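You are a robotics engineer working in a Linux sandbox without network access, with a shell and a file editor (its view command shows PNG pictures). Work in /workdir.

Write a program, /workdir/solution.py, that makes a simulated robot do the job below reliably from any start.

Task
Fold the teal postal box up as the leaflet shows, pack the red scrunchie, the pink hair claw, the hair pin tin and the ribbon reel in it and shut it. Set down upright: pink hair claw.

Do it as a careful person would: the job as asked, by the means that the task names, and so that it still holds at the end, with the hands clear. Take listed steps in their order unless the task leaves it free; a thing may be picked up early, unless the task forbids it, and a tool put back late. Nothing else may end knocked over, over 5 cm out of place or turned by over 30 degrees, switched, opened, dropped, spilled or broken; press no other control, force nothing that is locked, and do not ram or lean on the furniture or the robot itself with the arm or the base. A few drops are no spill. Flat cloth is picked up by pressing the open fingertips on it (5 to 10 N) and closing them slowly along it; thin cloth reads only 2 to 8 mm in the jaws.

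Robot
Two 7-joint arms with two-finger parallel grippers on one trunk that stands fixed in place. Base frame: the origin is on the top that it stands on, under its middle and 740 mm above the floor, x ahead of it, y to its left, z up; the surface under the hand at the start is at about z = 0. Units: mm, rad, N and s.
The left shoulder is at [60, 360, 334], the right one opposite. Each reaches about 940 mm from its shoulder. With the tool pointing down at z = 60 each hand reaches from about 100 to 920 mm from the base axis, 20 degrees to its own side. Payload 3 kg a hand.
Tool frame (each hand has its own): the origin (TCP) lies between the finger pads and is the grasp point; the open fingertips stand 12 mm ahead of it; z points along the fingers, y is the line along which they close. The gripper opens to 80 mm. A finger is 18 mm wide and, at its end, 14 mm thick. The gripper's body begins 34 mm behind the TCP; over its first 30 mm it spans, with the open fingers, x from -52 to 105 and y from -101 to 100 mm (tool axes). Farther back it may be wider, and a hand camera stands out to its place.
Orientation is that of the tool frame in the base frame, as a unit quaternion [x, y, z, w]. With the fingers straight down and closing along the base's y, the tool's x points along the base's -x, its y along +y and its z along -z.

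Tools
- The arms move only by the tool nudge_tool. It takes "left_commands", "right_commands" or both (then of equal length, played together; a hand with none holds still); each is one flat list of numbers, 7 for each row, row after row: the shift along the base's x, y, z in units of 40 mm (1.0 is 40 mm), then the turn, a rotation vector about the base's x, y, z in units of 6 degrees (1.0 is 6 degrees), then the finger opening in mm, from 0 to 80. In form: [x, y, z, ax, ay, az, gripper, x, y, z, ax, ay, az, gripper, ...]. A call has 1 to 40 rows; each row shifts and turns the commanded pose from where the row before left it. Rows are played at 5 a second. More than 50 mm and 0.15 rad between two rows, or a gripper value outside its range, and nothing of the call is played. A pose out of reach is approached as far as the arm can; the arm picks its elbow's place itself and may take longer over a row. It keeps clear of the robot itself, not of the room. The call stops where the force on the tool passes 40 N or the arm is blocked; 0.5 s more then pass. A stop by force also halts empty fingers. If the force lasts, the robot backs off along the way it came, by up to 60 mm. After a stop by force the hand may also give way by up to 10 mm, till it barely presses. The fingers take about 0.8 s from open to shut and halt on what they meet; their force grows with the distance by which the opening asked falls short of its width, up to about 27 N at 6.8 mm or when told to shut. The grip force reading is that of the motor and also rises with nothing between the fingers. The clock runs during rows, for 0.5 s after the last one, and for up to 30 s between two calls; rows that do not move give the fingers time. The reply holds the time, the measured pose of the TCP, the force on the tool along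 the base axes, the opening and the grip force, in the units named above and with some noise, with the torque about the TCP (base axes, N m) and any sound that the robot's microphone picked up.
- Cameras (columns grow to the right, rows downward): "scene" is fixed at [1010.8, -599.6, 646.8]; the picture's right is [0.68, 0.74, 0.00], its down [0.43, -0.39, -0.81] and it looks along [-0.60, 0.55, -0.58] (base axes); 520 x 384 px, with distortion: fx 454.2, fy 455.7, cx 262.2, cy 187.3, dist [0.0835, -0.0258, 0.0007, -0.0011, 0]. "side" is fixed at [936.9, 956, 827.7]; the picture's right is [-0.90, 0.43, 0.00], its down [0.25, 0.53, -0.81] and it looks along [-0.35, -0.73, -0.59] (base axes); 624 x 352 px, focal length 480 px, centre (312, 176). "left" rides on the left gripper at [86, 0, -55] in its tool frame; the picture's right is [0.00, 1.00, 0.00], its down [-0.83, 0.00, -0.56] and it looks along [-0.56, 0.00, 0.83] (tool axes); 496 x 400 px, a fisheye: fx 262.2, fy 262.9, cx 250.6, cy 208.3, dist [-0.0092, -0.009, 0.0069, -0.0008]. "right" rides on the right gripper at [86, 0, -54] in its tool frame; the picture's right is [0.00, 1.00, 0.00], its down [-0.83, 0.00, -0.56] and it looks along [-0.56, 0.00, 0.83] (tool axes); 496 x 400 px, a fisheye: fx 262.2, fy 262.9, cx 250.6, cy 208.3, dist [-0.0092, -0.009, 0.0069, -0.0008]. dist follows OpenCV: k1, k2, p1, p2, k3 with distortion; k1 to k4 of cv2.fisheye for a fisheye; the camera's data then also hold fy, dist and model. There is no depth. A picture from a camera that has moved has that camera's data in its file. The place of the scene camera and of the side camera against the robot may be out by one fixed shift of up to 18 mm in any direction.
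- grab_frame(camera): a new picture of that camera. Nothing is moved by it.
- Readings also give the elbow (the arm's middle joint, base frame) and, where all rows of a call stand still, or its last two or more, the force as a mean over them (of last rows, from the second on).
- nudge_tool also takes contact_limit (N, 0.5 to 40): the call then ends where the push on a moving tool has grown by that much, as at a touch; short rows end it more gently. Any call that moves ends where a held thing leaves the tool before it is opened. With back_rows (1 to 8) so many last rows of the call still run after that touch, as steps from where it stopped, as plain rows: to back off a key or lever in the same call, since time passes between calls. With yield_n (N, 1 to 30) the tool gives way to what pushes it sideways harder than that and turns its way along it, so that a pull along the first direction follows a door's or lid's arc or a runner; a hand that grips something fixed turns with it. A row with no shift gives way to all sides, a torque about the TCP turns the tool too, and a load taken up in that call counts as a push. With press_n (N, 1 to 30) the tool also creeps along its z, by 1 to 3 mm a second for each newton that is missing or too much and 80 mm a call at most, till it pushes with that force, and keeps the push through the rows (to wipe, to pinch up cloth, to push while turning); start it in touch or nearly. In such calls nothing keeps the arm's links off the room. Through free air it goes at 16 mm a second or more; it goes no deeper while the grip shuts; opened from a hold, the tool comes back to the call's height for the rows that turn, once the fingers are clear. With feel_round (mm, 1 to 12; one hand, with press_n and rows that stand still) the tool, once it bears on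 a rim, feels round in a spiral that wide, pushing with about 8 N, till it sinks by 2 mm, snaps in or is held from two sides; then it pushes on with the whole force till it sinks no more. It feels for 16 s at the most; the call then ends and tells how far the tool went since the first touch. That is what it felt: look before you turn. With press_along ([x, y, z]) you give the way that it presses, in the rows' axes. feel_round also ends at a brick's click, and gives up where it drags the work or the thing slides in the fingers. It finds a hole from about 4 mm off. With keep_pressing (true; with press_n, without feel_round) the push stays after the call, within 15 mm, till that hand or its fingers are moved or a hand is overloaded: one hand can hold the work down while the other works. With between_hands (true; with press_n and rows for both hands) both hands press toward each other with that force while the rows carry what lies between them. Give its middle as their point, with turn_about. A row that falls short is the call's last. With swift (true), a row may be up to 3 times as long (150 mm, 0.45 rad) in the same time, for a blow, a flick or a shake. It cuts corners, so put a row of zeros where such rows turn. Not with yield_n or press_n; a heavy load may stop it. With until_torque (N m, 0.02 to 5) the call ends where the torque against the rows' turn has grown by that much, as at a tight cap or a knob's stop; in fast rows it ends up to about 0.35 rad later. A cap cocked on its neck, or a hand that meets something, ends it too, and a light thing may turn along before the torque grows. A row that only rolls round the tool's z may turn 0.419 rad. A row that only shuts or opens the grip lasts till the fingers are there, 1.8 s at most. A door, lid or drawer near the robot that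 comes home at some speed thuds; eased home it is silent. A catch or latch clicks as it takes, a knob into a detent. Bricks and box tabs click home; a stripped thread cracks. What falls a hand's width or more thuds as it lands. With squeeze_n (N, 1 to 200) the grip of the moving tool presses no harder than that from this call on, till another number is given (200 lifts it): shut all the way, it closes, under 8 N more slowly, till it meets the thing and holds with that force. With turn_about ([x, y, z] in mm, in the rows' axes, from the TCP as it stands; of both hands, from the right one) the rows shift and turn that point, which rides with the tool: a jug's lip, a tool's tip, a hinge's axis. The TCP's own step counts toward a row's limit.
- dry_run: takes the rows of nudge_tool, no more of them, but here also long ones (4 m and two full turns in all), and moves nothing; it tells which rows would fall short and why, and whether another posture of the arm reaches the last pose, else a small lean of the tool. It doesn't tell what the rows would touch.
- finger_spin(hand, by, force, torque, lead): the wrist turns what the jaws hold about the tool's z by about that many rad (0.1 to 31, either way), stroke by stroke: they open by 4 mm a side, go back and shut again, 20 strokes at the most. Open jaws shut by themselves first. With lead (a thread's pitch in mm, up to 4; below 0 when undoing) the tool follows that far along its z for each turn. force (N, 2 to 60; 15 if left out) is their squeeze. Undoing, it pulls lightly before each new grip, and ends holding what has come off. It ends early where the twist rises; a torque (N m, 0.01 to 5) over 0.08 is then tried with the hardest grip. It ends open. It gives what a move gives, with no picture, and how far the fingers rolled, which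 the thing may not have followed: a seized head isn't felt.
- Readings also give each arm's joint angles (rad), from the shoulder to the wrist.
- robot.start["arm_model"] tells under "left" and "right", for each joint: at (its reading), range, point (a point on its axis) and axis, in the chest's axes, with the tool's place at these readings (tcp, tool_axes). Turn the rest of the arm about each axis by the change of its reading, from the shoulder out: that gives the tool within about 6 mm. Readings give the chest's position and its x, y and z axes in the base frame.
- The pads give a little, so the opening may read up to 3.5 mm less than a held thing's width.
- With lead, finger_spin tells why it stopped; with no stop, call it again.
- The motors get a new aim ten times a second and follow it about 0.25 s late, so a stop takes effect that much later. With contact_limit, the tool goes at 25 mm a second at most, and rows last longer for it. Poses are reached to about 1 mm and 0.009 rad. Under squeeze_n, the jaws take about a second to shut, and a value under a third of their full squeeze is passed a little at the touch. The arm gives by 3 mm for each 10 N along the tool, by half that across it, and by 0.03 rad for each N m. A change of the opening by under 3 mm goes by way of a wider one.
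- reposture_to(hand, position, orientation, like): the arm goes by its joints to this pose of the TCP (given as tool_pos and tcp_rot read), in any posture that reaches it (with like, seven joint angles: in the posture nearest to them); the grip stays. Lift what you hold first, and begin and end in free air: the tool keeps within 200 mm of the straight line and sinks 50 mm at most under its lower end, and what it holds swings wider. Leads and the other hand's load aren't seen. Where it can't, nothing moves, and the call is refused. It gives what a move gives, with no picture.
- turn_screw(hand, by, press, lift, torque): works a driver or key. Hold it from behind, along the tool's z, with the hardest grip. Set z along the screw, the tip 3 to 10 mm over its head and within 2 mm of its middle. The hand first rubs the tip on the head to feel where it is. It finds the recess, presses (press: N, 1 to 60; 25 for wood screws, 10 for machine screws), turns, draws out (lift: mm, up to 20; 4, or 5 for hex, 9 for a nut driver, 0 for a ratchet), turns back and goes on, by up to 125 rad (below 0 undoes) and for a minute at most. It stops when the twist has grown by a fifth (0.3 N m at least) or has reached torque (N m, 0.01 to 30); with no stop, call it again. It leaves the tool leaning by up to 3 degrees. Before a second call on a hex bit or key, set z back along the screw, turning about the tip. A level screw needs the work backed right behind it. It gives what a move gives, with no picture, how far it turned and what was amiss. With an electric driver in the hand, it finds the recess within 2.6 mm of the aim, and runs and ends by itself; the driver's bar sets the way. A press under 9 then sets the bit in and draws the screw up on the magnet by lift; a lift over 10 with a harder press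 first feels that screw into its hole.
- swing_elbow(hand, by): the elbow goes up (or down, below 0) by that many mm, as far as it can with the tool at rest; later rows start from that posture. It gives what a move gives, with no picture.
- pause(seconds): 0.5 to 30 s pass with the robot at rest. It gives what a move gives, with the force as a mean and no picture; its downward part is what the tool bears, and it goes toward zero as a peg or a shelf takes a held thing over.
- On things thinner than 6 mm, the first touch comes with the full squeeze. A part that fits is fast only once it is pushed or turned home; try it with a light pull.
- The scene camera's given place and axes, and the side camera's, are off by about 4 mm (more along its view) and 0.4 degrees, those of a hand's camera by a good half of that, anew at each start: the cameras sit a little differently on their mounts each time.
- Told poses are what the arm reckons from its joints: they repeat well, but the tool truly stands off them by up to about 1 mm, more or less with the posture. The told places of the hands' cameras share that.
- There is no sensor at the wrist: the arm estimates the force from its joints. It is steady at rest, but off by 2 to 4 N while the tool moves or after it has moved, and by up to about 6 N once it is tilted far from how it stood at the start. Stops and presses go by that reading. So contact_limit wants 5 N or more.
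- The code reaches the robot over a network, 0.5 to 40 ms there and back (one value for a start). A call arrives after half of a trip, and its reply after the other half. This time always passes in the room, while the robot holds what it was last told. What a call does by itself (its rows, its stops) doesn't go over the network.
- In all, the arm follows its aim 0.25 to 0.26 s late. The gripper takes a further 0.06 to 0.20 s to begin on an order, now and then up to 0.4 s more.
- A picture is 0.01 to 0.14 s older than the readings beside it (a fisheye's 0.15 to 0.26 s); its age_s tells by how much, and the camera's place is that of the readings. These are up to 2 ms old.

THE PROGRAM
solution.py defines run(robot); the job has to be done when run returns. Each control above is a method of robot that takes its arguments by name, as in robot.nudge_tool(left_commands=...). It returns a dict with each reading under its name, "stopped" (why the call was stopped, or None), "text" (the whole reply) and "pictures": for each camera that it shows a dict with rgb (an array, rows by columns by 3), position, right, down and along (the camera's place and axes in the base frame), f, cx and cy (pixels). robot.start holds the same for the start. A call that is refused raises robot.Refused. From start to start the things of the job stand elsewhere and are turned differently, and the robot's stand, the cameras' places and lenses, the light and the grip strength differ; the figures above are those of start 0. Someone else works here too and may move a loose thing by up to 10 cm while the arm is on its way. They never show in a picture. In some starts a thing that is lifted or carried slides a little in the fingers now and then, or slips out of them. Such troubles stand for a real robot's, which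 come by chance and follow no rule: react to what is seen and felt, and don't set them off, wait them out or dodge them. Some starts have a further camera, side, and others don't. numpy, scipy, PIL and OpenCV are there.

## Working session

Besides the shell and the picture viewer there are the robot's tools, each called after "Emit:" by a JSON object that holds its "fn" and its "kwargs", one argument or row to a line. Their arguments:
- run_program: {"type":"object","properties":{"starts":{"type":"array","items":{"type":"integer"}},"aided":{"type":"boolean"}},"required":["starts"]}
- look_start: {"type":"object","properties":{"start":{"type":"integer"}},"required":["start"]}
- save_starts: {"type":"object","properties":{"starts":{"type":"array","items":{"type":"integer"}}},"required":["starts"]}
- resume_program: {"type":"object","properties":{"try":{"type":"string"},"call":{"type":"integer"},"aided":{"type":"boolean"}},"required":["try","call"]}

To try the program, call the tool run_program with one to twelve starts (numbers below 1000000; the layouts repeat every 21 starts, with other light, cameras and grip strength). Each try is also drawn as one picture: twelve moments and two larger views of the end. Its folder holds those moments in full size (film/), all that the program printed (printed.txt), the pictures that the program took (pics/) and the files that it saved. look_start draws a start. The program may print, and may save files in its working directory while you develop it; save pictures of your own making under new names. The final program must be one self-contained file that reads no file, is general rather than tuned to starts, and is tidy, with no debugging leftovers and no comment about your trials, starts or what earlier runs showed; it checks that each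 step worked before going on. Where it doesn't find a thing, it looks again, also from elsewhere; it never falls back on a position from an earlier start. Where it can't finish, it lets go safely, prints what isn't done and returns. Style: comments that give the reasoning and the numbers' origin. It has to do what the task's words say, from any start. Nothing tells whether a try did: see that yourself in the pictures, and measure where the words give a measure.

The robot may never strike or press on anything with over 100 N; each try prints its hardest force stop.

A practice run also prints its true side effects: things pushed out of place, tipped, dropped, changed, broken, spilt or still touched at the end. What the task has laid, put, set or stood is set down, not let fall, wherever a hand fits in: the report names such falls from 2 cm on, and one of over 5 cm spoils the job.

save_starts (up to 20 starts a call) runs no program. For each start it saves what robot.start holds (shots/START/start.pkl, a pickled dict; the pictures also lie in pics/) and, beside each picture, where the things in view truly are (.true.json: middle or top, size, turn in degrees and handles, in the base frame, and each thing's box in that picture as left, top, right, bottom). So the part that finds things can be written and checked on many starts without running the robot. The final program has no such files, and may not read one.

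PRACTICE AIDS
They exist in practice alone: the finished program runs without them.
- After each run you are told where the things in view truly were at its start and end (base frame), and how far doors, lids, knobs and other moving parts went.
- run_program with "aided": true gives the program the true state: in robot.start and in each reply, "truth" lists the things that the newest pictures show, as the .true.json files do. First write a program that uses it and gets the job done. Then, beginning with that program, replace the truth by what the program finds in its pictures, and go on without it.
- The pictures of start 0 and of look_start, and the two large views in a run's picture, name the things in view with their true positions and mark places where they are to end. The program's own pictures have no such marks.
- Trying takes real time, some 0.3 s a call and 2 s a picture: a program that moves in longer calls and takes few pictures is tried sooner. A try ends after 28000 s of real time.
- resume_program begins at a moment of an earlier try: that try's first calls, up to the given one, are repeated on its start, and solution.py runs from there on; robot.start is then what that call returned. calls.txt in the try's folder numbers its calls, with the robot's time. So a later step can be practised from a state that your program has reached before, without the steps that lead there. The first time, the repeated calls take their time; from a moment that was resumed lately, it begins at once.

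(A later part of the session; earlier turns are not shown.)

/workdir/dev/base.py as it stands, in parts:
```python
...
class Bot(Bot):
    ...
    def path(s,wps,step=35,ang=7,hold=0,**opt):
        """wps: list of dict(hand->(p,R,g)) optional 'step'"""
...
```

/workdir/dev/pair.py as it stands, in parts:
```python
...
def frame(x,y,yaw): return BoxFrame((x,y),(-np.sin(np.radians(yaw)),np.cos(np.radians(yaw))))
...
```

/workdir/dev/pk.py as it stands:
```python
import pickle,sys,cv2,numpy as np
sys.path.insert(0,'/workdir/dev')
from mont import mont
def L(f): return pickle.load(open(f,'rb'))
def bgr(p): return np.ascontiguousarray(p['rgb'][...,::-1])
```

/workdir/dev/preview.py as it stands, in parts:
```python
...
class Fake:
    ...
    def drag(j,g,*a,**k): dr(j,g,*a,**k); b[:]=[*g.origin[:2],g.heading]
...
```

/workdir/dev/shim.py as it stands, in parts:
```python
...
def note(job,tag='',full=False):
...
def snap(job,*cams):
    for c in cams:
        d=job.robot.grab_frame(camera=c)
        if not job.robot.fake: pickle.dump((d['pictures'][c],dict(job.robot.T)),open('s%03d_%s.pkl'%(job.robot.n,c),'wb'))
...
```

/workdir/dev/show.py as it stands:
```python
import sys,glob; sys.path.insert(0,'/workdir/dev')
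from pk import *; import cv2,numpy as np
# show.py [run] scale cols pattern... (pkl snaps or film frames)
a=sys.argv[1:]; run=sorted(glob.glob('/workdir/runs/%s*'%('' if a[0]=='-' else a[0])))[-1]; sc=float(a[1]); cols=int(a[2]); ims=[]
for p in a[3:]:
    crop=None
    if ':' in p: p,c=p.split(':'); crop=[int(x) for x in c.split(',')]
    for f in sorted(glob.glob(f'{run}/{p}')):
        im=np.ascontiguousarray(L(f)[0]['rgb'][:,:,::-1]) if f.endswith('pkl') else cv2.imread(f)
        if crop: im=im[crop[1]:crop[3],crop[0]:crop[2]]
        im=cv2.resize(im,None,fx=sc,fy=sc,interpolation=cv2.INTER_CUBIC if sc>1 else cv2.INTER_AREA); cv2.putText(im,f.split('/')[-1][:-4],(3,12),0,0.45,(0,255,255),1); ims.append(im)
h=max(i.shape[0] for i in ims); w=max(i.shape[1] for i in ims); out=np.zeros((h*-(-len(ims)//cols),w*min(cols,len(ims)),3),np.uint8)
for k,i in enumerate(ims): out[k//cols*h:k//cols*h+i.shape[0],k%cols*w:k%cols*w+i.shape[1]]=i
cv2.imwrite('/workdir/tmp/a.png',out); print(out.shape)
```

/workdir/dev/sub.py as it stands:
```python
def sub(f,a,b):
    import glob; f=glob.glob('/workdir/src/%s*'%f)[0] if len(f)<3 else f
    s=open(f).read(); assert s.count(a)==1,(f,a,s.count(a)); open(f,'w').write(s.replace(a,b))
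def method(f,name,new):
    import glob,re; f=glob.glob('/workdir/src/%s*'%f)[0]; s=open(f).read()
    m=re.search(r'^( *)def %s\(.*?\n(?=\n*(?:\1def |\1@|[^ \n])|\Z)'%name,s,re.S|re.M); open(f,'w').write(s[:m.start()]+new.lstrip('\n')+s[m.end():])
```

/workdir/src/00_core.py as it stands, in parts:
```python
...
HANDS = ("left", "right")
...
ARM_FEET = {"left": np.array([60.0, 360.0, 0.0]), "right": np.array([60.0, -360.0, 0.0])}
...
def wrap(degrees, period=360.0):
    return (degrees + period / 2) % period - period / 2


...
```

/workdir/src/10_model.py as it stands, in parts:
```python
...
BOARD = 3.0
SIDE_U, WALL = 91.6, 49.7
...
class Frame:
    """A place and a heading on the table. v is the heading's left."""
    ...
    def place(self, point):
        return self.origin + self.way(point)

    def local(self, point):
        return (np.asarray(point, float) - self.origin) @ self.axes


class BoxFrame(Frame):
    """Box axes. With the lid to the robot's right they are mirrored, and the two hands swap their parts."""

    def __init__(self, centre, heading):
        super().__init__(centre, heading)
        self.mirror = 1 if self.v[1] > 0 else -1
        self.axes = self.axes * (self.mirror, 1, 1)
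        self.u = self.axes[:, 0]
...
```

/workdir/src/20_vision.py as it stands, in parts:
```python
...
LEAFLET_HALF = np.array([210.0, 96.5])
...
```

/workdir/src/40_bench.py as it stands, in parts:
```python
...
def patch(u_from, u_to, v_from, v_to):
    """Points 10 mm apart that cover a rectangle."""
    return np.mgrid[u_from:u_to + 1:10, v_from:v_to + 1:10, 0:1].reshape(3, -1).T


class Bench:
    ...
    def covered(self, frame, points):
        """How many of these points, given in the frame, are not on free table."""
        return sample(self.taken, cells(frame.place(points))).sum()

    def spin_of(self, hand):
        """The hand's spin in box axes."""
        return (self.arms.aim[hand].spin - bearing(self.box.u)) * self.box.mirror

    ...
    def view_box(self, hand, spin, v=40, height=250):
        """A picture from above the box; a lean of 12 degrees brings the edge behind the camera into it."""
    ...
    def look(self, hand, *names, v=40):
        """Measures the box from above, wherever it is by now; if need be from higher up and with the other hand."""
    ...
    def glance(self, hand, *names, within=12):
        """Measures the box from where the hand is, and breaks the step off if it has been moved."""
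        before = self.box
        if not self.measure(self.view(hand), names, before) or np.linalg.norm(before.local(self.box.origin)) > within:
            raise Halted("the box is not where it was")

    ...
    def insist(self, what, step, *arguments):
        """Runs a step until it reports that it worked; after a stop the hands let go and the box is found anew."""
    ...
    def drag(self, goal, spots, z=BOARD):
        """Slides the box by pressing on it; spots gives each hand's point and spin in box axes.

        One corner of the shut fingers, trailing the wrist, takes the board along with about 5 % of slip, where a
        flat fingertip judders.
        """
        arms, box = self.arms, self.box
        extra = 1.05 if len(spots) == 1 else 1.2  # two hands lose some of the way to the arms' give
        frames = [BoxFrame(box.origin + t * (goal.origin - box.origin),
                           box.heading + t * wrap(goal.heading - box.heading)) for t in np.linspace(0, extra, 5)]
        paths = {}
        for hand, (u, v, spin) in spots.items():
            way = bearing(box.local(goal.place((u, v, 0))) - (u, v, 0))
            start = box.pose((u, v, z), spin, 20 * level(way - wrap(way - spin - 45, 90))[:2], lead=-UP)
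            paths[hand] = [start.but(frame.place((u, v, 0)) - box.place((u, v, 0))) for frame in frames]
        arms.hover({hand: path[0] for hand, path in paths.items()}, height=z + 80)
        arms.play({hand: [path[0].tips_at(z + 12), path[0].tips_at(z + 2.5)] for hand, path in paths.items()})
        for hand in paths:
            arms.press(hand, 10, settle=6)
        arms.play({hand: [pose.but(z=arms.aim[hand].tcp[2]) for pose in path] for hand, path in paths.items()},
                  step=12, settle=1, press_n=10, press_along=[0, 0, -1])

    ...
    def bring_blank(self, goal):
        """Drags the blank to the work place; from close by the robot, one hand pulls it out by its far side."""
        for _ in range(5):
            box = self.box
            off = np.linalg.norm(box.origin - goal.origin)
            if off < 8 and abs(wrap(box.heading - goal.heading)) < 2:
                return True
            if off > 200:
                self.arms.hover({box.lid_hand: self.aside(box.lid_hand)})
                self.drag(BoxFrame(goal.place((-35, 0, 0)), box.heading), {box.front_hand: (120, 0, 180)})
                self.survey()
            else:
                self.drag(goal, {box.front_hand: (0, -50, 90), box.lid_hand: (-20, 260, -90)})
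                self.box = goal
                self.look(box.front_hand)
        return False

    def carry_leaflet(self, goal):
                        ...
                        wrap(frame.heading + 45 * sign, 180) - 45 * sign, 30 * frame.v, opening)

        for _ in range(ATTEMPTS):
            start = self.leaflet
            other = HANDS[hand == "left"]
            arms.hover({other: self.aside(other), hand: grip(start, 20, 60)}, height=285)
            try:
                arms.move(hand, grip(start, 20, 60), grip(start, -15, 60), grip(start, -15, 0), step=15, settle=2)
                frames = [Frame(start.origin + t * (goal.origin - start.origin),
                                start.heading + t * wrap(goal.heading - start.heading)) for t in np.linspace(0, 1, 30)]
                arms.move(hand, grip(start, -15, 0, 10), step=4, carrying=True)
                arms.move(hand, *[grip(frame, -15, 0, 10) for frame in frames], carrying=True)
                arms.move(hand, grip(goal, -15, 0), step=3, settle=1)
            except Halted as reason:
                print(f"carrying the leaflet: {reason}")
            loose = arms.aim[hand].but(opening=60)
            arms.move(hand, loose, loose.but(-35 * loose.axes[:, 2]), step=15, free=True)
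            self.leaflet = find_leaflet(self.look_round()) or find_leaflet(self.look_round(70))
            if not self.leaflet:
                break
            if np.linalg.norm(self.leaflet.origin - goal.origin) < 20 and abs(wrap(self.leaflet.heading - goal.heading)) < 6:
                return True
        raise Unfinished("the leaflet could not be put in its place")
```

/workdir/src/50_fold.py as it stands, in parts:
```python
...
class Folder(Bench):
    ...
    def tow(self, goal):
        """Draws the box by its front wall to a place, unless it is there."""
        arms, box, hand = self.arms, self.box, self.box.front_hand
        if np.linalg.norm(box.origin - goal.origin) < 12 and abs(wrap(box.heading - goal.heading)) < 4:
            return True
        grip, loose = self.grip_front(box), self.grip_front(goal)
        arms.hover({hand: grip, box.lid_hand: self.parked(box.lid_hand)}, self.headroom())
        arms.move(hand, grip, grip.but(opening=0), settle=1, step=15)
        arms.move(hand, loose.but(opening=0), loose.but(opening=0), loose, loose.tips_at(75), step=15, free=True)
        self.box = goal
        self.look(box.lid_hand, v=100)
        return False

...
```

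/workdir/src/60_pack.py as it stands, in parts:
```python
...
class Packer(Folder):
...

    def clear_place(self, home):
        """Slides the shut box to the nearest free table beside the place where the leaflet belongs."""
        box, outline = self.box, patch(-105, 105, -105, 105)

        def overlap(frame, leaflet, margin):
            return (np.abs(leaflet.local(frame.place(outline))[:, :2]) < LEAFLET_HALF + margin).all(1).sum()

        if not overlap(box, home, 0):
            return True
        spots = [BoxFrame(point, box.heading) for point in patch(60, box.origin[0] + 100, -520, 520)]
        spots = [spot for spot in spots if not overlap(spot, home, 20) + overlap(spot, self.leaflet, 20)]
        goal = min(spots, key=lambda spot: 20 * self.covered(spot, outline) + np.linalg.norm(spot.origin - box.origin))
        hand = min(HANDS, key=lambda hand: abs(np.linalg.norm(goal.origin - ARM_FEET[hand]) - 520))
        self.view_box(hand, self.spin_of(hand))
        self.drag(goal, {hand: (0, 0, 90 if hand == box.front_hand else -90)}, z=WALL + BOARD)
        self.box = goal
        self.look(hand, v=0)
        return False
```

```bash
cd /workdir && python3 - <<'E'
import sys; sys.path.insert(0,'dev')
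from sub import *
sub('10','''        return (np.asarray(point, float) - self.origin) @ self.axes
''','''        return (np.asarray(point, float) - self.origin) @ self.axes

    def toward(self, goal, shares):
        """The frames at these shares of the straight way to the goal."""
        return [type(self)(self.origin + t * (goal.origin - self.origin),
                           self.heading + t * wrap(goal.heading - self.heading)) for t in shares]

    def near(self, other, distance, degrees):
        return np.linalg.norm(self.origin - other.origin) < distance and abs(wrap(self.heading - other.heading)) < degrees
''')
sub('40','''        frames = [BoxFrame(box.origin + t * (goal.origin - box.origin),
                           box.heading + t * wrap(goal.heading - box.heading)) for t in np.linspace(0, extra, 5)]
''','''        frames = box.toward(goal, np.linspace(0, extra, 5))
''')
sub('40','''                frames = [Frame(start.origin + t * (goal.origin - start.origin),
                                start.heading + t * wrap(goal.heading - start.heading)) for t in np.linspace(0, 1, 30)]
''','''                frames = start.toward(goal, np.linspace(0, 1, 30))
''')
sub('40','if np.linalg.norm(self.leaflet.origin - goal.origin) < 20 and abs(wrap(self.leaflet.heading - goal.heading)) < 6:','if self.leaflet.near(goal, 20, 6):')
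sub('40','''            off = np.linalg.norm(box.origin - goal.origin)
            if off < 8 and abs(wrap(box.heading - goal.heading)) < 2:
                return True
            if off > 200:
''','''            if box.near(goal, 8, 2):
                return True
            if not box.near(goal, 200, 180):
''')
sub('50','if np.linalg.norm(box.origin - goal.origin) < 12 and abs(wrap(box.heading - goal.heading)) < 4:','if box.near(goal, 12, 4):')
sub('40','or np.linalg.norm(before.local(self.box.origin)) > within:','or not self.box.near(before, within, 20):')
method('60','clear_place','''
    def clear_place(self, home):
        """Slides the shut box to the nearest free table that the leaflet does not cross on its way home."""
        box, outline = self.box, patch(-105, 105, -105, 105)
        way = self.leaflet.toward(home, np.linspace(0, 1, 12))

        def in_the_way(frame, margin):
            points = frame.place(outline)
            return any((np.abs(leaflet.local(points)[:, :2]) < LEAFLET_HALF + margin).all(1).any() for leaflet in way)

        if not in_the_way(box, 5):
            return True
        spots = [BoxFrame(point, box.heading) for point in patch(100, box.origin[0], -520, 520)[::2]]
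        goal = min((spot for spot in spots if not in_the_way(spot, 35)),
                   key=lambda spot: 20 * self.covered(spot, outline) + np.linalg.norm(spot.origin - box.origin))
        hand = min(HANDS, key=lambda hand: abs(np.linalg.norm(goal.origin - ARM_FEET[hand]) - 520))
        self.view_box(hand, self.spin_of(hand))
        self.drag(goal, {hand: (0, 0, 90 if hand == box.front_hand else -90)}, z=WALL + BOARD)
        self.box = goal
        self.look(hand, v=0)
        return False
''')
E
cat dev/preview.py; cat dev/layouts.json | head -c 600
```

```text
import sys,copy,json,re; sys.path.insert(0,'/workdir/dev')
from pk import *; from tr import truth; from kin import *
class Fake:
    class Refused(Exception): pass
    def __init__(s,start,box=None,leaf='keep',verbose=True):
        s.start=L(f'/workdir/shots/{start}/start.pkl'); T={}
        for k in range(start%21,40,21): T.update(truth(k))
        s.T=[t for n,t in T.items() if 'pivot' not in t]; s.box=T['teal postal box']
        if box: s.box['centre']=[box[0],box[1],2]; s.box['yaw']=box[2]
        lf=T.get('box leaflet',dict(centre=[190,50],yaw=92)); s.leaf=(lf['centre'],lf['yaw']) if leaf=='keep' else leaf
        s.start['truth']=s.T; s.k={h:Kin(s.start,h) for h in('left','right')}
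        s.q={h:s.k[h].q0.copy() for h in s.k}; s.c={h:s.k[h].fk(s.q[h])[:2] for h in s.k}; s.g={h:80 for h in s.k}
        s.B={h:Body(s.k[h],s.q[h],80) for h in s.k}; s.step=''; s.m={}; s.t=0; s.out=[]; s.res={}; s.verbose=verbose; s.f={h:[0,0,0] for h in s.k}
    def low(s,k,v): s.m[k]=min(s.m.get(k,1e9),v)
    def read(s):
        d=dict(stopped=None,text='',t=s.t,truth=s.T,pictures=s.start['pictures'])
        for h in s.k: d.update({h+'_tool_pos':s.c[h][0],h+'_tcp_rot':Rotation.from_matrix(s.c[h][1]).as_quat(),h+'_force':s.f[h],h+'_grip_width':s.g[h],h+'_joint angles':s.q[h],h+'_grasp_force':10,h+'_wrist_torque':[0,0,0]})
        return d
    def nudge_tool(s,**kw):
        C={h:np.reshape(kw[h+'_commands'],(-1,7)) for h in s.k if h+'_commands' in kw}
        for i in range(len(next(iter(C.values())))):
            s.t+=0.2
            for h,c in C.items():
                r=c[i]; assert np.linalg.norm(r[:3])<=1.25 and np.linalg.norm(r[3:6])*6<8.59 and 0<=r[6]<=80
                s.f[h]=-kw.get('press_n',0)*np.array(kw.get('press_along',[0,0,0]))
                if not np.abs(r[:6]).max()>1e-6 and r[6]==s.g[h]: continue
                s.c[h]=(s.c[h][0]+r[:3]*40,Rotation.from_rotvec(np.radians(r[3:6]*6)).as_matrix()@s.c[h][1]); s.g[h]=r[6]
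                q,e=s.k[h].ik(s.q[h],*s.c[h])
                if e>3: s.low(h[0]+'REACH',-1); continue
                s.q[h]=q; b=s.B[h]=Body(s.k[h],s.q[h],r[6])
                mg=np.degrees(np.minimum(s.q[h]-s.k[h].rng[:,0],s.k[h].rng[:,1]-s.q[h])); s.low(h[0]+'j%d'%(mg.argmin()+1),mg.min()*2)
                s.low(h[0]+'stretch',(s.q[h][3]-0.47)*40)
                if s.leaf and not hasattr(s,'noleaf'): s.low(h[0]+'leaf',leaflet_sd(b.M,*s.leaf))
                if hasattr(s,'wall'): s.low(h[0]+'sill',min((np.hypot(np.maximum(s.wall-42-b.M[:,0],0),np.maximum(abs(b.M[:,2]-195)-17,0))-b.M[:,3]).min(),(s.wall-b.M[:,0]-b.M[:,3]).min()))
                s.low(h[0]+'elbow',(s.q[h][1]+0.7)*100)
                s.low(h[0]+'table',min(b.H[:,2].min(),(b.S[:b.nfore,2]-b.S[:b.nfore,3]).min())*3)
                s.low(h[0]+'pole',(np.hypot(b.M[:,0]+70,b.M[:,1])-b.M[:,3]-45).min()); s.low(h[0]+'self',b.selfd())
            s.low('arms',min(s.B['left'].sd(s.B['right'].X),s.B['right'].sd(s.B['left'].X)))
        s.t+=0.5
        return s.read()
    def grab_frame(s,camera): return s.read()
    def dry_run(s,**k): return dict(text='every row is in reach')
    def reposture_to(s,**k): return s.read()
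    def pause(s,seconds): return s.read()
    def mark(s,tag):
        for k,v in s.m.items():
            if v<(int(os.environ.get("ARMS",25)) if k=="arms" else 6):
                d=s.res.setdefault(s.step+':'+re.sub(r':\d+','',tag).split('<')[0],{})
                if v<d.get(k,(99,))[0]: d[k]=(v,re.findall(r'\d+',tag)[0])
        s.m={}
def preview(a):
    ns={}; exec(compile(open('/workdir/solution.py').read(),'solution.py','exec'),ns); ns['log']=lambda *a:None
    v=[int(x) for x in a.split(',')]; lay=json.load(open('/workdir/dev/layouts.json'))[str(v[0]%21)]
    f=Fake(v[0],None,(lay['leaf'][:2],lay['leaf'][2])); B=ns['Bench']; b=lay['box']
    def survey(j):
        j.look_round(); j.box=ns['BoxFrame'](b[:2],b[2]); j.leaflet=ns['Frame'](*f.leaf); t=ns['Frame'](lay['tray'][:2],lay['tray'][2]).local(ns['GRID'])
        j.taken=((abs(t[...,0])<88)&(abs(t[...,1])<98)).astype(float); j.lay=lay
        if os.path.exists('/workdir/dev/maps/%d.npy'%(v[0]%21)): j.taken=np.load('/workdir/dev/maps/%d.npy'%(v[0]%21))
        j.goods={ns[k.upper()]:ns['Frame'](lay[k][:2],lay[k][2]) for k in('reel','tin','scrunchie','claw')}
        if abs(b[2])>100: f.wall=740 if v[0]%21==16 else 785
        p=j.work_place()[0]; f.out=f.out or ['work %d %d %d'%(*p.origin[:2],p.heading)]
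    if len(v)>4: f.noleaf=True
    if len(v)>1: wp=B.work_place; B.work_place=lambda j:(ns['BoxFrame'](v[1:3],v[3]),wp(j)[1])
    B.survey=survey; B.measure=lambda *a:True; ns['search_box']=lambda *a:None; ns['fit_box']=lambda V,b,A,*m:(b,A,[1])
    cl=B.carry_leaflet
    def carry(j,g): f.leaf=None; ns['find_leaflet']=lambda V:g; cl(j,g); f.leaf=(g.origin,g.heading); return True
    B.carry_leaflet=carry; ns['Arms'].width=lambda s,h:5
    dr=B.drag
    def drag(j,g,*a,**k): dr(j,g,*a,**k); b[:]=[*g.origin[:2],g.heading]
    B.drag=drag; ns['Packer'].all_packed=lambda j:j.look(j.packer) or True; ns['print']=lambda *a:None
    if 'preview_hook' in ns: ns['preview_hook'](lay)
    nt=f.nudge_tool
    def nudge(**kw):
        d=nt(**kw); fr=sys._getframe(1); N=[]
        while fr:
            if fr.f_code.co_filename=='solution.py' and fr.f_code.co_name not in('g','play','move','press','hover','insist','run','follow','do'): N.append('%s:%d'%(fr.f_code.co_name,fr.f_lineno))
            if fr.f_code.co_name=='insist': f.step=''.join(w[:4] for w in fr.f_locals['what'].split()[-2:])
            fr=fr.f_back
        f.mark('<'.join(N[:2])); d['heard']='click'; return d
    f.nudge_tool=nudge; ns['run'](f); o=[]
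    return (a+' t=%d '%f.t+' '.join(f.out)+' '+'; '.join(n+' '+' '.join('%s=%d@%s'%(k,*x) for k,x in d.items()) for n,d in f.res.items()))[:1100]
if __name__=='__main__':
    import multiprocessing as mp
    for r in mp.Pool(2).imap(preview,sys.argv[1:]): print(r)
{"0": {"box": [460.0, 44.0, -23.0], "leaf": [177.0, 85.0, 94.0], "tray": [431.0, -299.0, 90.0], "scrunchie": [477.0, -258.0, 0], "claw": [476.0, -340.0, 90.0], "tin": [386.0, -340.0, 90.0], "reel": [387.0, -258.0, 90.0]}, "19": {"box": [490.0, -102.0, 48.0], "leaf": [169.0, -220.0, 136.0], "tray": [649.0, -401.0, 118.0], "scrunchie": [670.0, -343.0, 0], "claw": [708.0, -416.0, 118.0], "tin": [628.0, -458.0, 118.0], "reel": [590.0, -385.0, 118.0]}, "2": {"box": [70.0, -178.0, 177.0], "leaf": [470.0, -99.0, -98.0], "tray": [142.25, 185.75, -83.0], "scrunchie": [102.0, 140.0, 0], "claw": [93.0, 2
```

```bash
cd /workdir && (python3 dev/state 080_start2 18; cat tmp/tk2; cat <<'E'
    job.robot.strict=False; home=Frame((470,-99),-98)
    for s in (('clear',job.clear_place,home),('leaf',job.carry_leaflet,home)):
        job.insist(*s); snap(job,'scene'); note(job,s[0],True)
E
) | sh dev/mk
```

```text
(no output)
```

Emit:
{"fn": "resume_program", "kwargs": {
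  "try": "080_start2",
  "call": 316,
  "aided": true
}}

```text
start 2: the program ran to its end; ended at 799 s after 22 calls; force stops 0; side effects: none; picture: runs/081_start2/film.png
truly, at the start (base frame, mm): teal postal box middle [70.0, -178.0, 2.0], turned 177.0 degrees; red scrunchie middle [102.0, 140.0, 14.0], its own corners [[78.0, 154.0, 14.0], [85.0, 118.0, 13.0], [128.0, 125.0, 13.0], [123.0, 159.0, 14.0]], 71% lying open; teal postal box inside top [70.0, -179.0, 3.0], turned 177.0 degrees; pink hair claw middle [93.0, 221.0, 19.0], turned -83.0 degrees; hair pin tin middle [182.0, 232.0, 14.0], turned -83.0 degrees; ribbon reel middle [192.0, 150.0, 15.0], turned -83.0 degrees; box leaflet middle [470.0, -99.0, 133.0], turned -98.0 degrees
truly, at the end (base frame, mm): teal postal box middle [206.0, -22.0, 2.0], turned -180.0 degrees; red scrunchie middle [102.0, 140.0, 14.0], its own corners [[78.0, 154.0, 14.0], [85.0, 118.0, 13.0], [128.0, 125.0, 13.0], [123.0, 159.0, 14.0]], 71% lying open; teal postal box inside top [206.0, -23.0, 3.0], turned -180.0 degrees; pink hair claw middle [93.0, 221.0, 19.0], turned -83.0 degrees; hair pin tin middle [182.0, 232.0, 14.0], turned -83.0 degrees; ribbon reel middle [192.0, 150.0, 15.0], turned -83.0 degrees; box leaflet middle [473.0, -96.0, 133.0], turned -97.0 degrees
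truly, parts that move: teal postal box lid flap turns from 90 (shut) to 0 (open) degrees: 79.6 at the start, 79.4 to 96.3 on the way, 86 at the end; teal postal box right lid wing turns from 90 (shut) to 0 (open) degrees: 98.4 at the start, 98.3 to 98.4 on the way, 98.3 at the end; teal postal box left lid wing turns from 90 (shut) to 0 (open) degrees: 96 at the start, 96 to 96 on the way, 96 at the end; teal postal box lid turns from 90 (shut) to 0 (open) degrees: 15 at the start, 15 to 93.9 on the way, 93.9 at the end; teal postal box right back ear turns from 90 (shut) to 0 (open) degrees: 89.4 at the start, 89.4 to 90.3 on the way, 89.5 at the end; teal postal box wall top turns from 90 (shut) to 0 (open) degrees: 85.9 at the start, 85.7 to 85.9 on the way, 85.7 at the end; teal postal box left back ear turns from 90 (shut) to 0 (open) degrees: 89.1 at the start, 89.1 to 89.5 on the way, 89.5 at the end; teal postal box right side turns from 90 (shut) to 0 (open) degrees: 89 at the start, 89 to 89.5 on the way, 89.5 at the end
```

```bash
cd /workdir && sh dev/log - 60; python3 dev/show.py - 1.5 2 's*scene*'
```

```text
== 081_start2
#8 t767 look:clear_place 0.59 box 208 -20 -179.7 err 1.4 -2.1 0.3  
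#9 t767 clear box 206 -22 -0.0 LS90 RS90 LBE90 RBE90 FW89 WT86 IW94 BW88 LID94 LW96 RW98 FL86 |F 12 -3 246.9 f 1 0 -1 g80 |K 224 459 388.8 f 2 1 -0 g80
#22 t798 leaf box 206 -22 -0.0 LS90 RS90 LBE90 RBE90 FW89 WT86 IW94 BW88 LID94 LW96 RW98 FL86 |F 314 -248 416.3 f 1 2 -2 g80 |K 313 205 416.9 f 1 -1 -1 g80
(576, 1560, 3)
```

View /workdir/tmp/a.png

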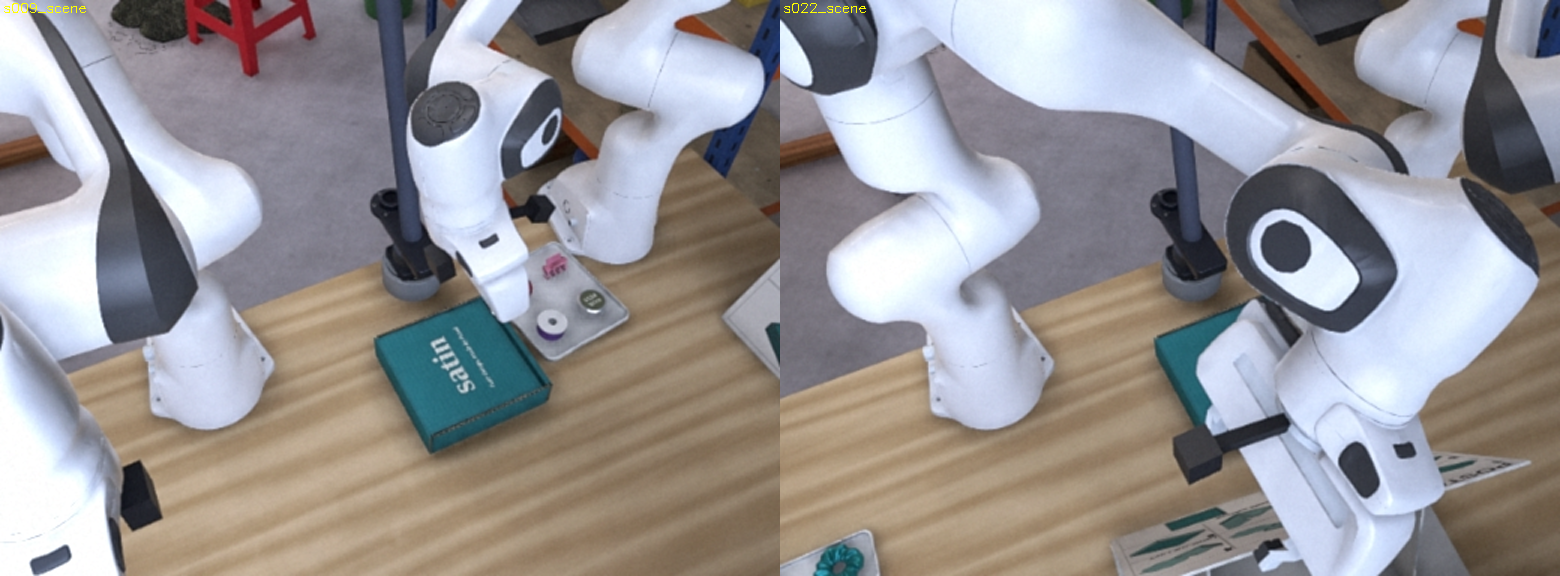

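```bash
cd /workdir && python3 - <<'E'
import sys; sys.path.insert(0,'dev')
from sub import *
sub('60','20 * self.covered(spot, outline)','20 * self.covered(spot, 1.25 * outline)')
E
sh dev/mk < tmp/body
```

```text
(no output)
```

Emit:
{"fn": "run_program", "kwargs": {
  "starts": [0,16],
  "aided": true
}}

```text
start 0: the program ran to its end; ended at 790 s after 370 calls; force stops 1, the hardest at 40 N; side effects: none; picture: runs/082_start0/film.png
truly, at the start (base frame, mm): teal postal box middle [460.0, 44.0, 2.0], turned -23.0 degrees; red scrunchie middle [477.0, -258.0, 14.0], its own corners [[499.0, -275.0, 14.0], [497.0, -239.0, 13.0], [453.0, -241.0, 13.0], [454.0, -274.0, 14.0]], 71% lying open; teal postal box inside top [461.0, 46.0, 3.0], turned -23.0 degrees; pink hair claw middle [476.0, -340.0, 19.0], turned 90.0 degrees; hair pin tin middle [386.0, -340.0, 14.0], turned 90.0 degrees; ribbon reel middle [387.0, -258.0, 15.0], turned 90.0 degrees; teal postal box right side middle [567.0, -2.0, 2.0], turned to 0.0 degrees (shut 90.0, open 0.0); teal postal box front wall middle [412.0, -67.0, 2.0], turned to -0.0 degrees (shut 90.0, open 0.0); teal postal box right front ear middle [518.0, -114.0, 2.0], turned to -0.0 degrees (shut 90.0, open 0.0); teal postal box wall top middle [401.0, -93.0, 2.0], turned to -0.0 degrees (shut 90.0, open 0.0); order tray middle [431.0, -299.0, 6.0], turned 90.0 degrees; teal postal box inner wall middle [390.0, -118.0, 2.0], turned to 0.0 degrees (shut 90.0, open 0.0); teal postal box left side middle [353.0, 90.0, 2.0], turned to 0.0 degrees (shut 90.0, open 0.0); teal postal box back wall middle [508.0, 156.0, 2.0], turned to -0.0 degrees (shut 90.0, open 0.0); teal postal box right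 back ear middle [614.0, 109.0, 2.0], turned to 0.0 degrees (shut 90.0, open 0.0); teal postal box left front ear middle [305.0, -22.0, 2.0], turned to -0.0 degrees (shut 90.0, open 0.0)
truly, at the end (base frame, mm): teal postal box middle [527.0, -39.0, 2.0], turned 5.0 degrees; red scrunchie middle [569.0, -77.0, 12.0], its own corners [[583.0, -53.0, 13.0], [547.0, -59.0, 12.0], [555.0, -103.0, 12.0], [589.0, -98.0, 12.0]], 72% lying open; teal postal box inside top [527.0, -37.0, 3.0], turned 5.0 degrees; pink hair claw middle [495.0, -81.0, 18.0], turned 49.0 degrees; hair pin tin middle [560.0, -1.0, 13.0], turned 91.0 degrees; ribbon reel middle [488.0, -6.0, 14.0], turned -178.0 degrees; teal postal box lid middle [526.0, -32.0, 47.0], turned to 94.0 degrees (shut 90.0, open 0.0); teal postal box wall top middle [535.0, -132.0, 51.0], turned to 81.5 degrees (shut 90.0, open 0.0); teal postal box inner wall middle [535.0, -128.0, 27.0], turned to 97.6 degrees (shut 90.0, open 0.0); teal postal box left lid wing middle [442.0, -42.0, 28.0], turned to 94.6 degrees (shut 90.0, open 0.0); teal postal box right lid wing middle [613.0, -27.0, 28.0], turned to 92.4 degrees (shut 90.0, open 0.0); teal postal box lid flap middle [534.0, -124.0, 24.0], turned to 85.9 degrees (shut 90.0, open 0.0); teal postal box front wall middle [535.0, -135.0, 26.0], turned to 89.5 degrees (shut 90.0, open 0.0); teal postal box left side middle [436.0, -47.0, 26.0], turned to 89.6 degrees (shut 90.0, open 0.0); teal postal box right side middle [618.0, -31.0, 26.0], turned to 89.6 degrees (shut 90.0, open 0.0); teal postal box back wall middle [519.0, 58.0, 26.0], turned to 88.0 degrees (shut 90.0, open 0.0)
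truly, parts that move: teal postal box right side turns from 90 (shut) to 0 (open) degrees: 0 at the start, 0 to 139.9 on the way, 89.6 at the end; teal postal box front wall turns from 90 (shut) to 0 (open) degrees: -0 at the start, -0.1 to 90.6 on the way, 89.5 at the end; teal postal box right front ear turns from 90 (shut) to 0 (open) degrees: -0 at the start, -11.1 to 147.6 on the way, 89.6 at the end; teal postal box wall top turns from 90 (shut) to 0 (open) degrees: -0 at the start, -0.4 to 88.2 on the way, 81.5 at the end; teal postal box inner wall turns from 90 (shut) to 0 (open) degrees: 0 at the start, 0 to 123.7 on the way, 97.6 at the end; teal postal box left side turns from 90 (shut) to 0 (open) degrees: 0 at the start, 0 to 138.8 on the way, 89.6 at the end; teal postal box back wall turns from 90 (shut) to 0 (open) degrees: -0 at the start, -0.7 to 88 on the way, 88 at the end; teal postal box right back ear turns from 90 (shut) to 0 (open) degrees: 0 at the start, -11 to 148.8 on the way, 90 at the end

start 16: the program ran to its end; ended at 815 s after 388 calls; force stops 2, the hardest at 40 N; side effects: none; picture: runs/082_start16/film.png
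truly, at the start (base frame, mm): teal postal box middle [52.0, -193.0, 2.0], turned 178.0 degrees; red scrunchie middle [56.0, 104.0, 14.0], its own corners [[34.0, 121.0, 14.0], [36.0, 85.0, 13.0], [80.0, 87.0, 13.0], [79.0, 120.0, 14.0]], 71% lying open; teal postal box inside top [52.0, -195.0, 3.0], turned 178.0 degrees; pink hair claw middle [57.0, 186.0, 19.0], turned -91.0 degrees; hair pin tin middle [147.0, 185.0, 14.0], turned -91.0 degrees; ribbon reel middle [146.0, 103.0, 15.0], turned -91.0 degrees; box leaflet middle [390.0, -84.0, 133.0], turned -106.0 degrees; left window handle middle [779.0, 135.0, 607.0], turned to 0.0 degrees (shut 0.0, open 90.0); teal postal box left side middle [168.0, -198.0, 2.0], turned to 0.0 degrees (shut 90.0, open 0.0); teal postal box left front ear middle [173.0, -75.0, 2.0], turned to -0.0 degrees (shut 90.0, open 0.0)
truly, at the end (base frame, mm): teal postal box middle [438.0, 31.0, 2.0], turned -180.0 degrees; red scrunchie middle [56.0, 105.0, 14.0], its own corners [[34.0, 121.0, 14.0], [36.0, 85.0, 13.0], [80.0, 87.0, 13.0], [79.0, 121.0, 14.0]], 71% lying open; teal postal box inside top [438.0, 29.0, 3.0], turned -180.0 degrees; pink hair claw middle [57.0, 187.0, 19.0], turned -90.0 degrees; hair pin tin middle [478.0, -3.0, 13.0], turned -81.0 degrees; ribbon reel middle [404.0, -2.0, 14.0], turned -169.0 degrees; order tray middle [102.0, 145.0, 6.0], turned -90.0 degrees; box leaflet middle [447.0, 453.0, 133.0], turned 0.0 degrees; teal postal box right side middle [347.0, 30.0, 26.0], turned to 90.7 degrees (shut 90.0, open 0.0); teal postal box right front ear middle [376.0, 124.0, 26.0], turned to 89.6 degrees (shut 90.0, open 0.0); teal postal box right back ear middle [376.0, -63.0, 26.0], turned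 to 89.5 degrees (shut 90.0, open 0.0); teal postal box right lid wing middle [355.0, -145.0, 121.0], turned to 94.8 degrees (shut 90.0, open 0.0); teal postal box wall top middle [438.0, 124.0, 51.0], turned to 89.1 degrees (shut 90.0, open 0.0); teal postal box inner wall middle [438.0, 121.0, 27.0], turned to 90.1 degrees (shut 90.0, open 0.0); teal postal box front wall middle [438.0, 128.0, 26.0], turned to 89.4 degrees (shut 90.0, open 0.0); teal postal box back wall middle [439.0, -85.0, 17.0], turned to 40.2 degrees (shut 90.0, open 0.0)
truly, parts that move: left window handle turns from 0 (shut) to 90 (open) degrees: 0 at the start, 0 to 0 on the way, 0 at the end; teal postal box left side turns from 90 (shut) to 0 (open) degrees: 0 at the start, -0.1 to 143.2 on the way, 89.2 at the end; teal postal box left front ear turns from 90 (shut) to 0 (open) degrees: -0 at the start, -19.7 to 147.2 on the way, 89.6 at the end; right window handle turns from 0 (shut) to 90 (open) degrees: 0 at the start, 0 to 0 on the way, 0 at the end; teal postal box left back ear turns from 90 (shut) to 0 (open) degrees: 0 at the start, -19.7 to 149.3 on the way, 89.1 at the end; teal postal box back wall turns from 90 (shut) to 0 (open) degrees: -0 at the start, -0.6 to 40.2 on the way, 40.2 at the end; teal postal box front wall turns from 90 (shut) to 0 (open) degrees: -0 at the start, -0.1 to 90.6 on the way, 89.4 at the end; teal postal box wall top turns from 90 (shut) to 0 (open) degrees: -0 at the start, -0.3 to 98.6 on the way, 89.1 at the end
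moving the flat box into reach: stopped in row 7 (right hand): the force on the tool passed its limit at 40 N (the readings are from after the stop); the commanded pose is now the measured one
packing the red scrunchie: the arm can: row 17 (row 17: the arm would meet the robot's body; short by 26.0 mm and 0.0 rad)
packing the red scrunchie: the arm can: row 2 (row 2: the arm would meet the robot's body; short by 27.0 mm and 0.017 rad)
packing the red scrunchie: the arm can: row 2 (row 2: the arm would meet the robot's body; short by 27.0 mm and 0.017 rad)
packing the red scrunchie: the arm can: row 2 (row 2: the arm would meet the robot's body; short by 27.0 mm and 0.017 rad)
packing the red scrunchie: the arm can: row 2 (row 2: the arm would meet the robot's body; short by 27.0 mm and 0.017 rad)
packing the red scrunchie: the arm can: row 2 (row 2: the arm would meet the robot's body; short by 27.0 mm and 0.017 rad)
packing the red scrunchie: the arm can: row 2 (row 2: the arm would meet the robot's body; short by 26.0 mm and 0.0 rad)
packing the red scrunchie: the arm can: row 2 (row 2: the arm would meet the robot's body; short by 27.0 mm and 0.0 rad)
FAILED the red scrunchie could not be packed
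```

```bash
cd /workdir && sh dev/brief | head -80
```

```text
== 082_start0
#13 t23 look:bring_blank 0.95 box 500 32 -4.0 err 4.6 1.5 0.4
#20 t35 look:bring_blank 0.92 box 512 38 1.6 err 5.3 3.3 0.4
#27 t46 look:bring_blank 0.95 box 515 35 3.2 err 4.9 3.2 0.6
g41:side 0/0 g58:side 31/32 l65:side 83/83 @510,32 g69:side 0/0 
STOP 77 stopped in row 4 (right hand): the force on the tool passed its limit at 40 N
g88:side 30/29 l95:side 82/82 @521,33 g98: l111:ear 84/79 ear 84/79 @521,34 g114: l131:ear 86/86 ear 92/86 @520,33 g134: g151:inner 11/16 
TXT 175 heard: click, click
l186:tow  @523,-45 g190:wing 0/0 g207:wing 27/27 l216:wing 94/95 @529,-43 g220:wing 1/1 g237:wing 29/29 
elbow 246 left [-0.3 -0.1  0.8] [ 0.1 -0.1  0.5 -0.1] 1.3s
l247:wing 97/92 @528,-41 g251:flap 3/0 
#263 t556 glance:fold_over 0.83 box 531 -39 4.9 err 4.6 0.8 0.4 flap 21/18
elbow 272 left [-0.5 -0.   0.9] [-0.5 -0.   0.9 -0.2] 1.9s
l273:flap 77/79 @528,-42 l287:back 39/40 @528,-43 l289:back 39/40 @529,-43 292:reel 295:reel 304:reel 
elbow 307 right [-0.8 -0.3  1. ] [-0.1 -0.2  0.3  0.1] 1.9s
308:tin 311:tin 320:tin 323:scrun 326:scrun 335:scrun 338:claw 341:claw 350:claw l352:back 39/40 @527,-43 
lid search 90.0
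l369:_shut  @525,-36 
lid search 88.0
#370 t789 end real 973 box 527 -39 4.9 LS90 RS90 LFE90 RFE90 LBE90 RBE90 FW90 WT82 IW98 BW88 LID94 LW95 RW92 FL86 |F 19 -274 245.3 f 1 0 -0 g60 |K 0 -5 252.1 f
== 082_start16
STOP 34 stopped in row 7 (right hand): the force on the tool passed its limit at 40 N
l38:nsist  @419,-68 l45:blank  @432,-50 
elbow 47 right [-0.4 -0.1  0.9] [ 0.2 -0.1  0.3  0.2] 1.9s
elbow 58 left [-0.1  0.3  1.1] [ 0.7  0.1  0.2 -0.3] 2.2s
g61:side 0/0 g78:side 36/37 l85:side 85/85 @430,-49 g89:side 0/-0 g106:side 30/28 
elbow 113 right [-0.2 -0.4  0.9] [ 0.2 -0.2  0.5 -0.1] 1.5s
l114:side 82/83 @431,-49 g117: l130:ear 79/79 ear 84/79 @432,-51 g133: l150:ear 91/87 ear 88/86 @429,-50 g153: g170:inner 10/5 
TXT 194 heard: click, click
elbow 210 right [-0.1 -0.1  0.8] [ 0.1 -0.1  0.6 -0.1] 1.3s
l211:tow  @433,32 g215:wing 0/0 
STOP 225 stopped in row 1 (right hand): the force on the tool passed its limit at 40 N
g229:wing 7/7 l232:wing 8/7 @436,32 g236:wing 6/7 g248:wing 23/23 l257:wing 95/95 @438,31 g261:wing 0/1 g278:wing 29/29 
elbow 287 left [ 1.  -0.1 -0.9] [-0.2 -0.1  0.3  0.1] 2.9s
elbow 288 right [-0.3 -0.5  0.9] [ 0.2 -0.3  0.4  0. ] 1.6s
l289:wing 97/94 @437,31 g293:flap 2/0 g305:flap 20/18 
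elbow 314 right [-0.6 -0.5  1.1] [ 0.  -0.3  0.5 -0.1] 1.7s
l315:flap 76/80 @438,31 
elbow 329 left [-0.6 -0.2  1.4] [ 0.2 -0.   0.6 -0.2] 2.1s
l330:back 35/40 @439,33 l332:back 36/40 @439,34 335:reel 338:reel 
STOP 344 stopped in row 5 (right hand): the force on the tool changed by as much as was asked; the commanded pose now lies on the row's line, as far along as th
347:reel 350:tin 353:tin 362:tin 
TXT 364 right hand row 17 (row 17: the arm would meet the robot's body; short by 26.0 mm and 0.0 rad)
PRINT packing the red scrunchie: the arm can: row 17 (row 17: the arm would meet the robot's body; short by 26.0 mm and 0.0 rad)
TXT 367 right hand row 2 (row 2: the arm would meet the robot's body; short by 27.0 mm and 0.017 rad)
PRINT packing the red scrunchie: the arm can: row 2 (row 2: the arm would meet the robot's body; short by 27.0 mm and 0.017 rad)
TXT 370 right hand row 2 (row 2: the arm would meet the robot's body; short by 27.0 mm and 0.017 rad)
PRINT packing the red scrunchie: the arm can: row 2 (row 2: the arm would meet the robot's body; short by 27.0 mm and 0.017 rad)
TXT 373 right hand row 2 (row 2: the arm would meet the robot's body; short by 27.0 mm and 0.017 rad)
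PRINT packing the red scrunchie: the arm can: row 2 (row 2: the arm would meet the robot's body; short by 27.0 mm and 0.017 rad)
TXT 376 right hand row 2 (row 2: the arm would meet the robot's body; short by 27.0 mm and 0.017 rad)
PRINT packing the red scrunchie: the arm can: row 2 (row 2: the arm would meet the robot's body; short by 27.0 mm and 0.017 rad)
TXT 379 right hand row 2 (row 2: the arm would meet the robot's body; short by 27.0 mm and 0.017 rad)
PRINT packing the red scrunchie: the arm can: row 2 (row 2: the arm would meet the robot's body; short by 27.0 mm and 0.017 rad)
TXT 382 right hand row 2 (row 2: the arm would meet the robot's body; short by 26.0 mm and 0.0 rad)
PRINT packing the red scrunchie: the arm can: row 2 (row 2: the arm would meet the robot's body; short by 26.0 mm and 0.0 rad)
TXT 385 right hand row 2 (row 2: the arm would meet the robot's body; short by 27.0 mm and 0.0 rad)
PRINT packing the red scrunchie: the arm can: row 2 (row 2: the arm would meet the robot's body; short by 27.0 mm and 0.0 rad)
PRINT FAILED the red scrunchie could not be packed
#388 t815 end real 936 box 438 31 0.4 LS89 RS91 LFE90 RFE90 LBE89 RBE90 FW89 WT89 IW90 BW40 LID14 LW94 RW95 FL80 |F -6 -449 387.8 f -2 -1 0 g80 |K -387 -68 138.
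```

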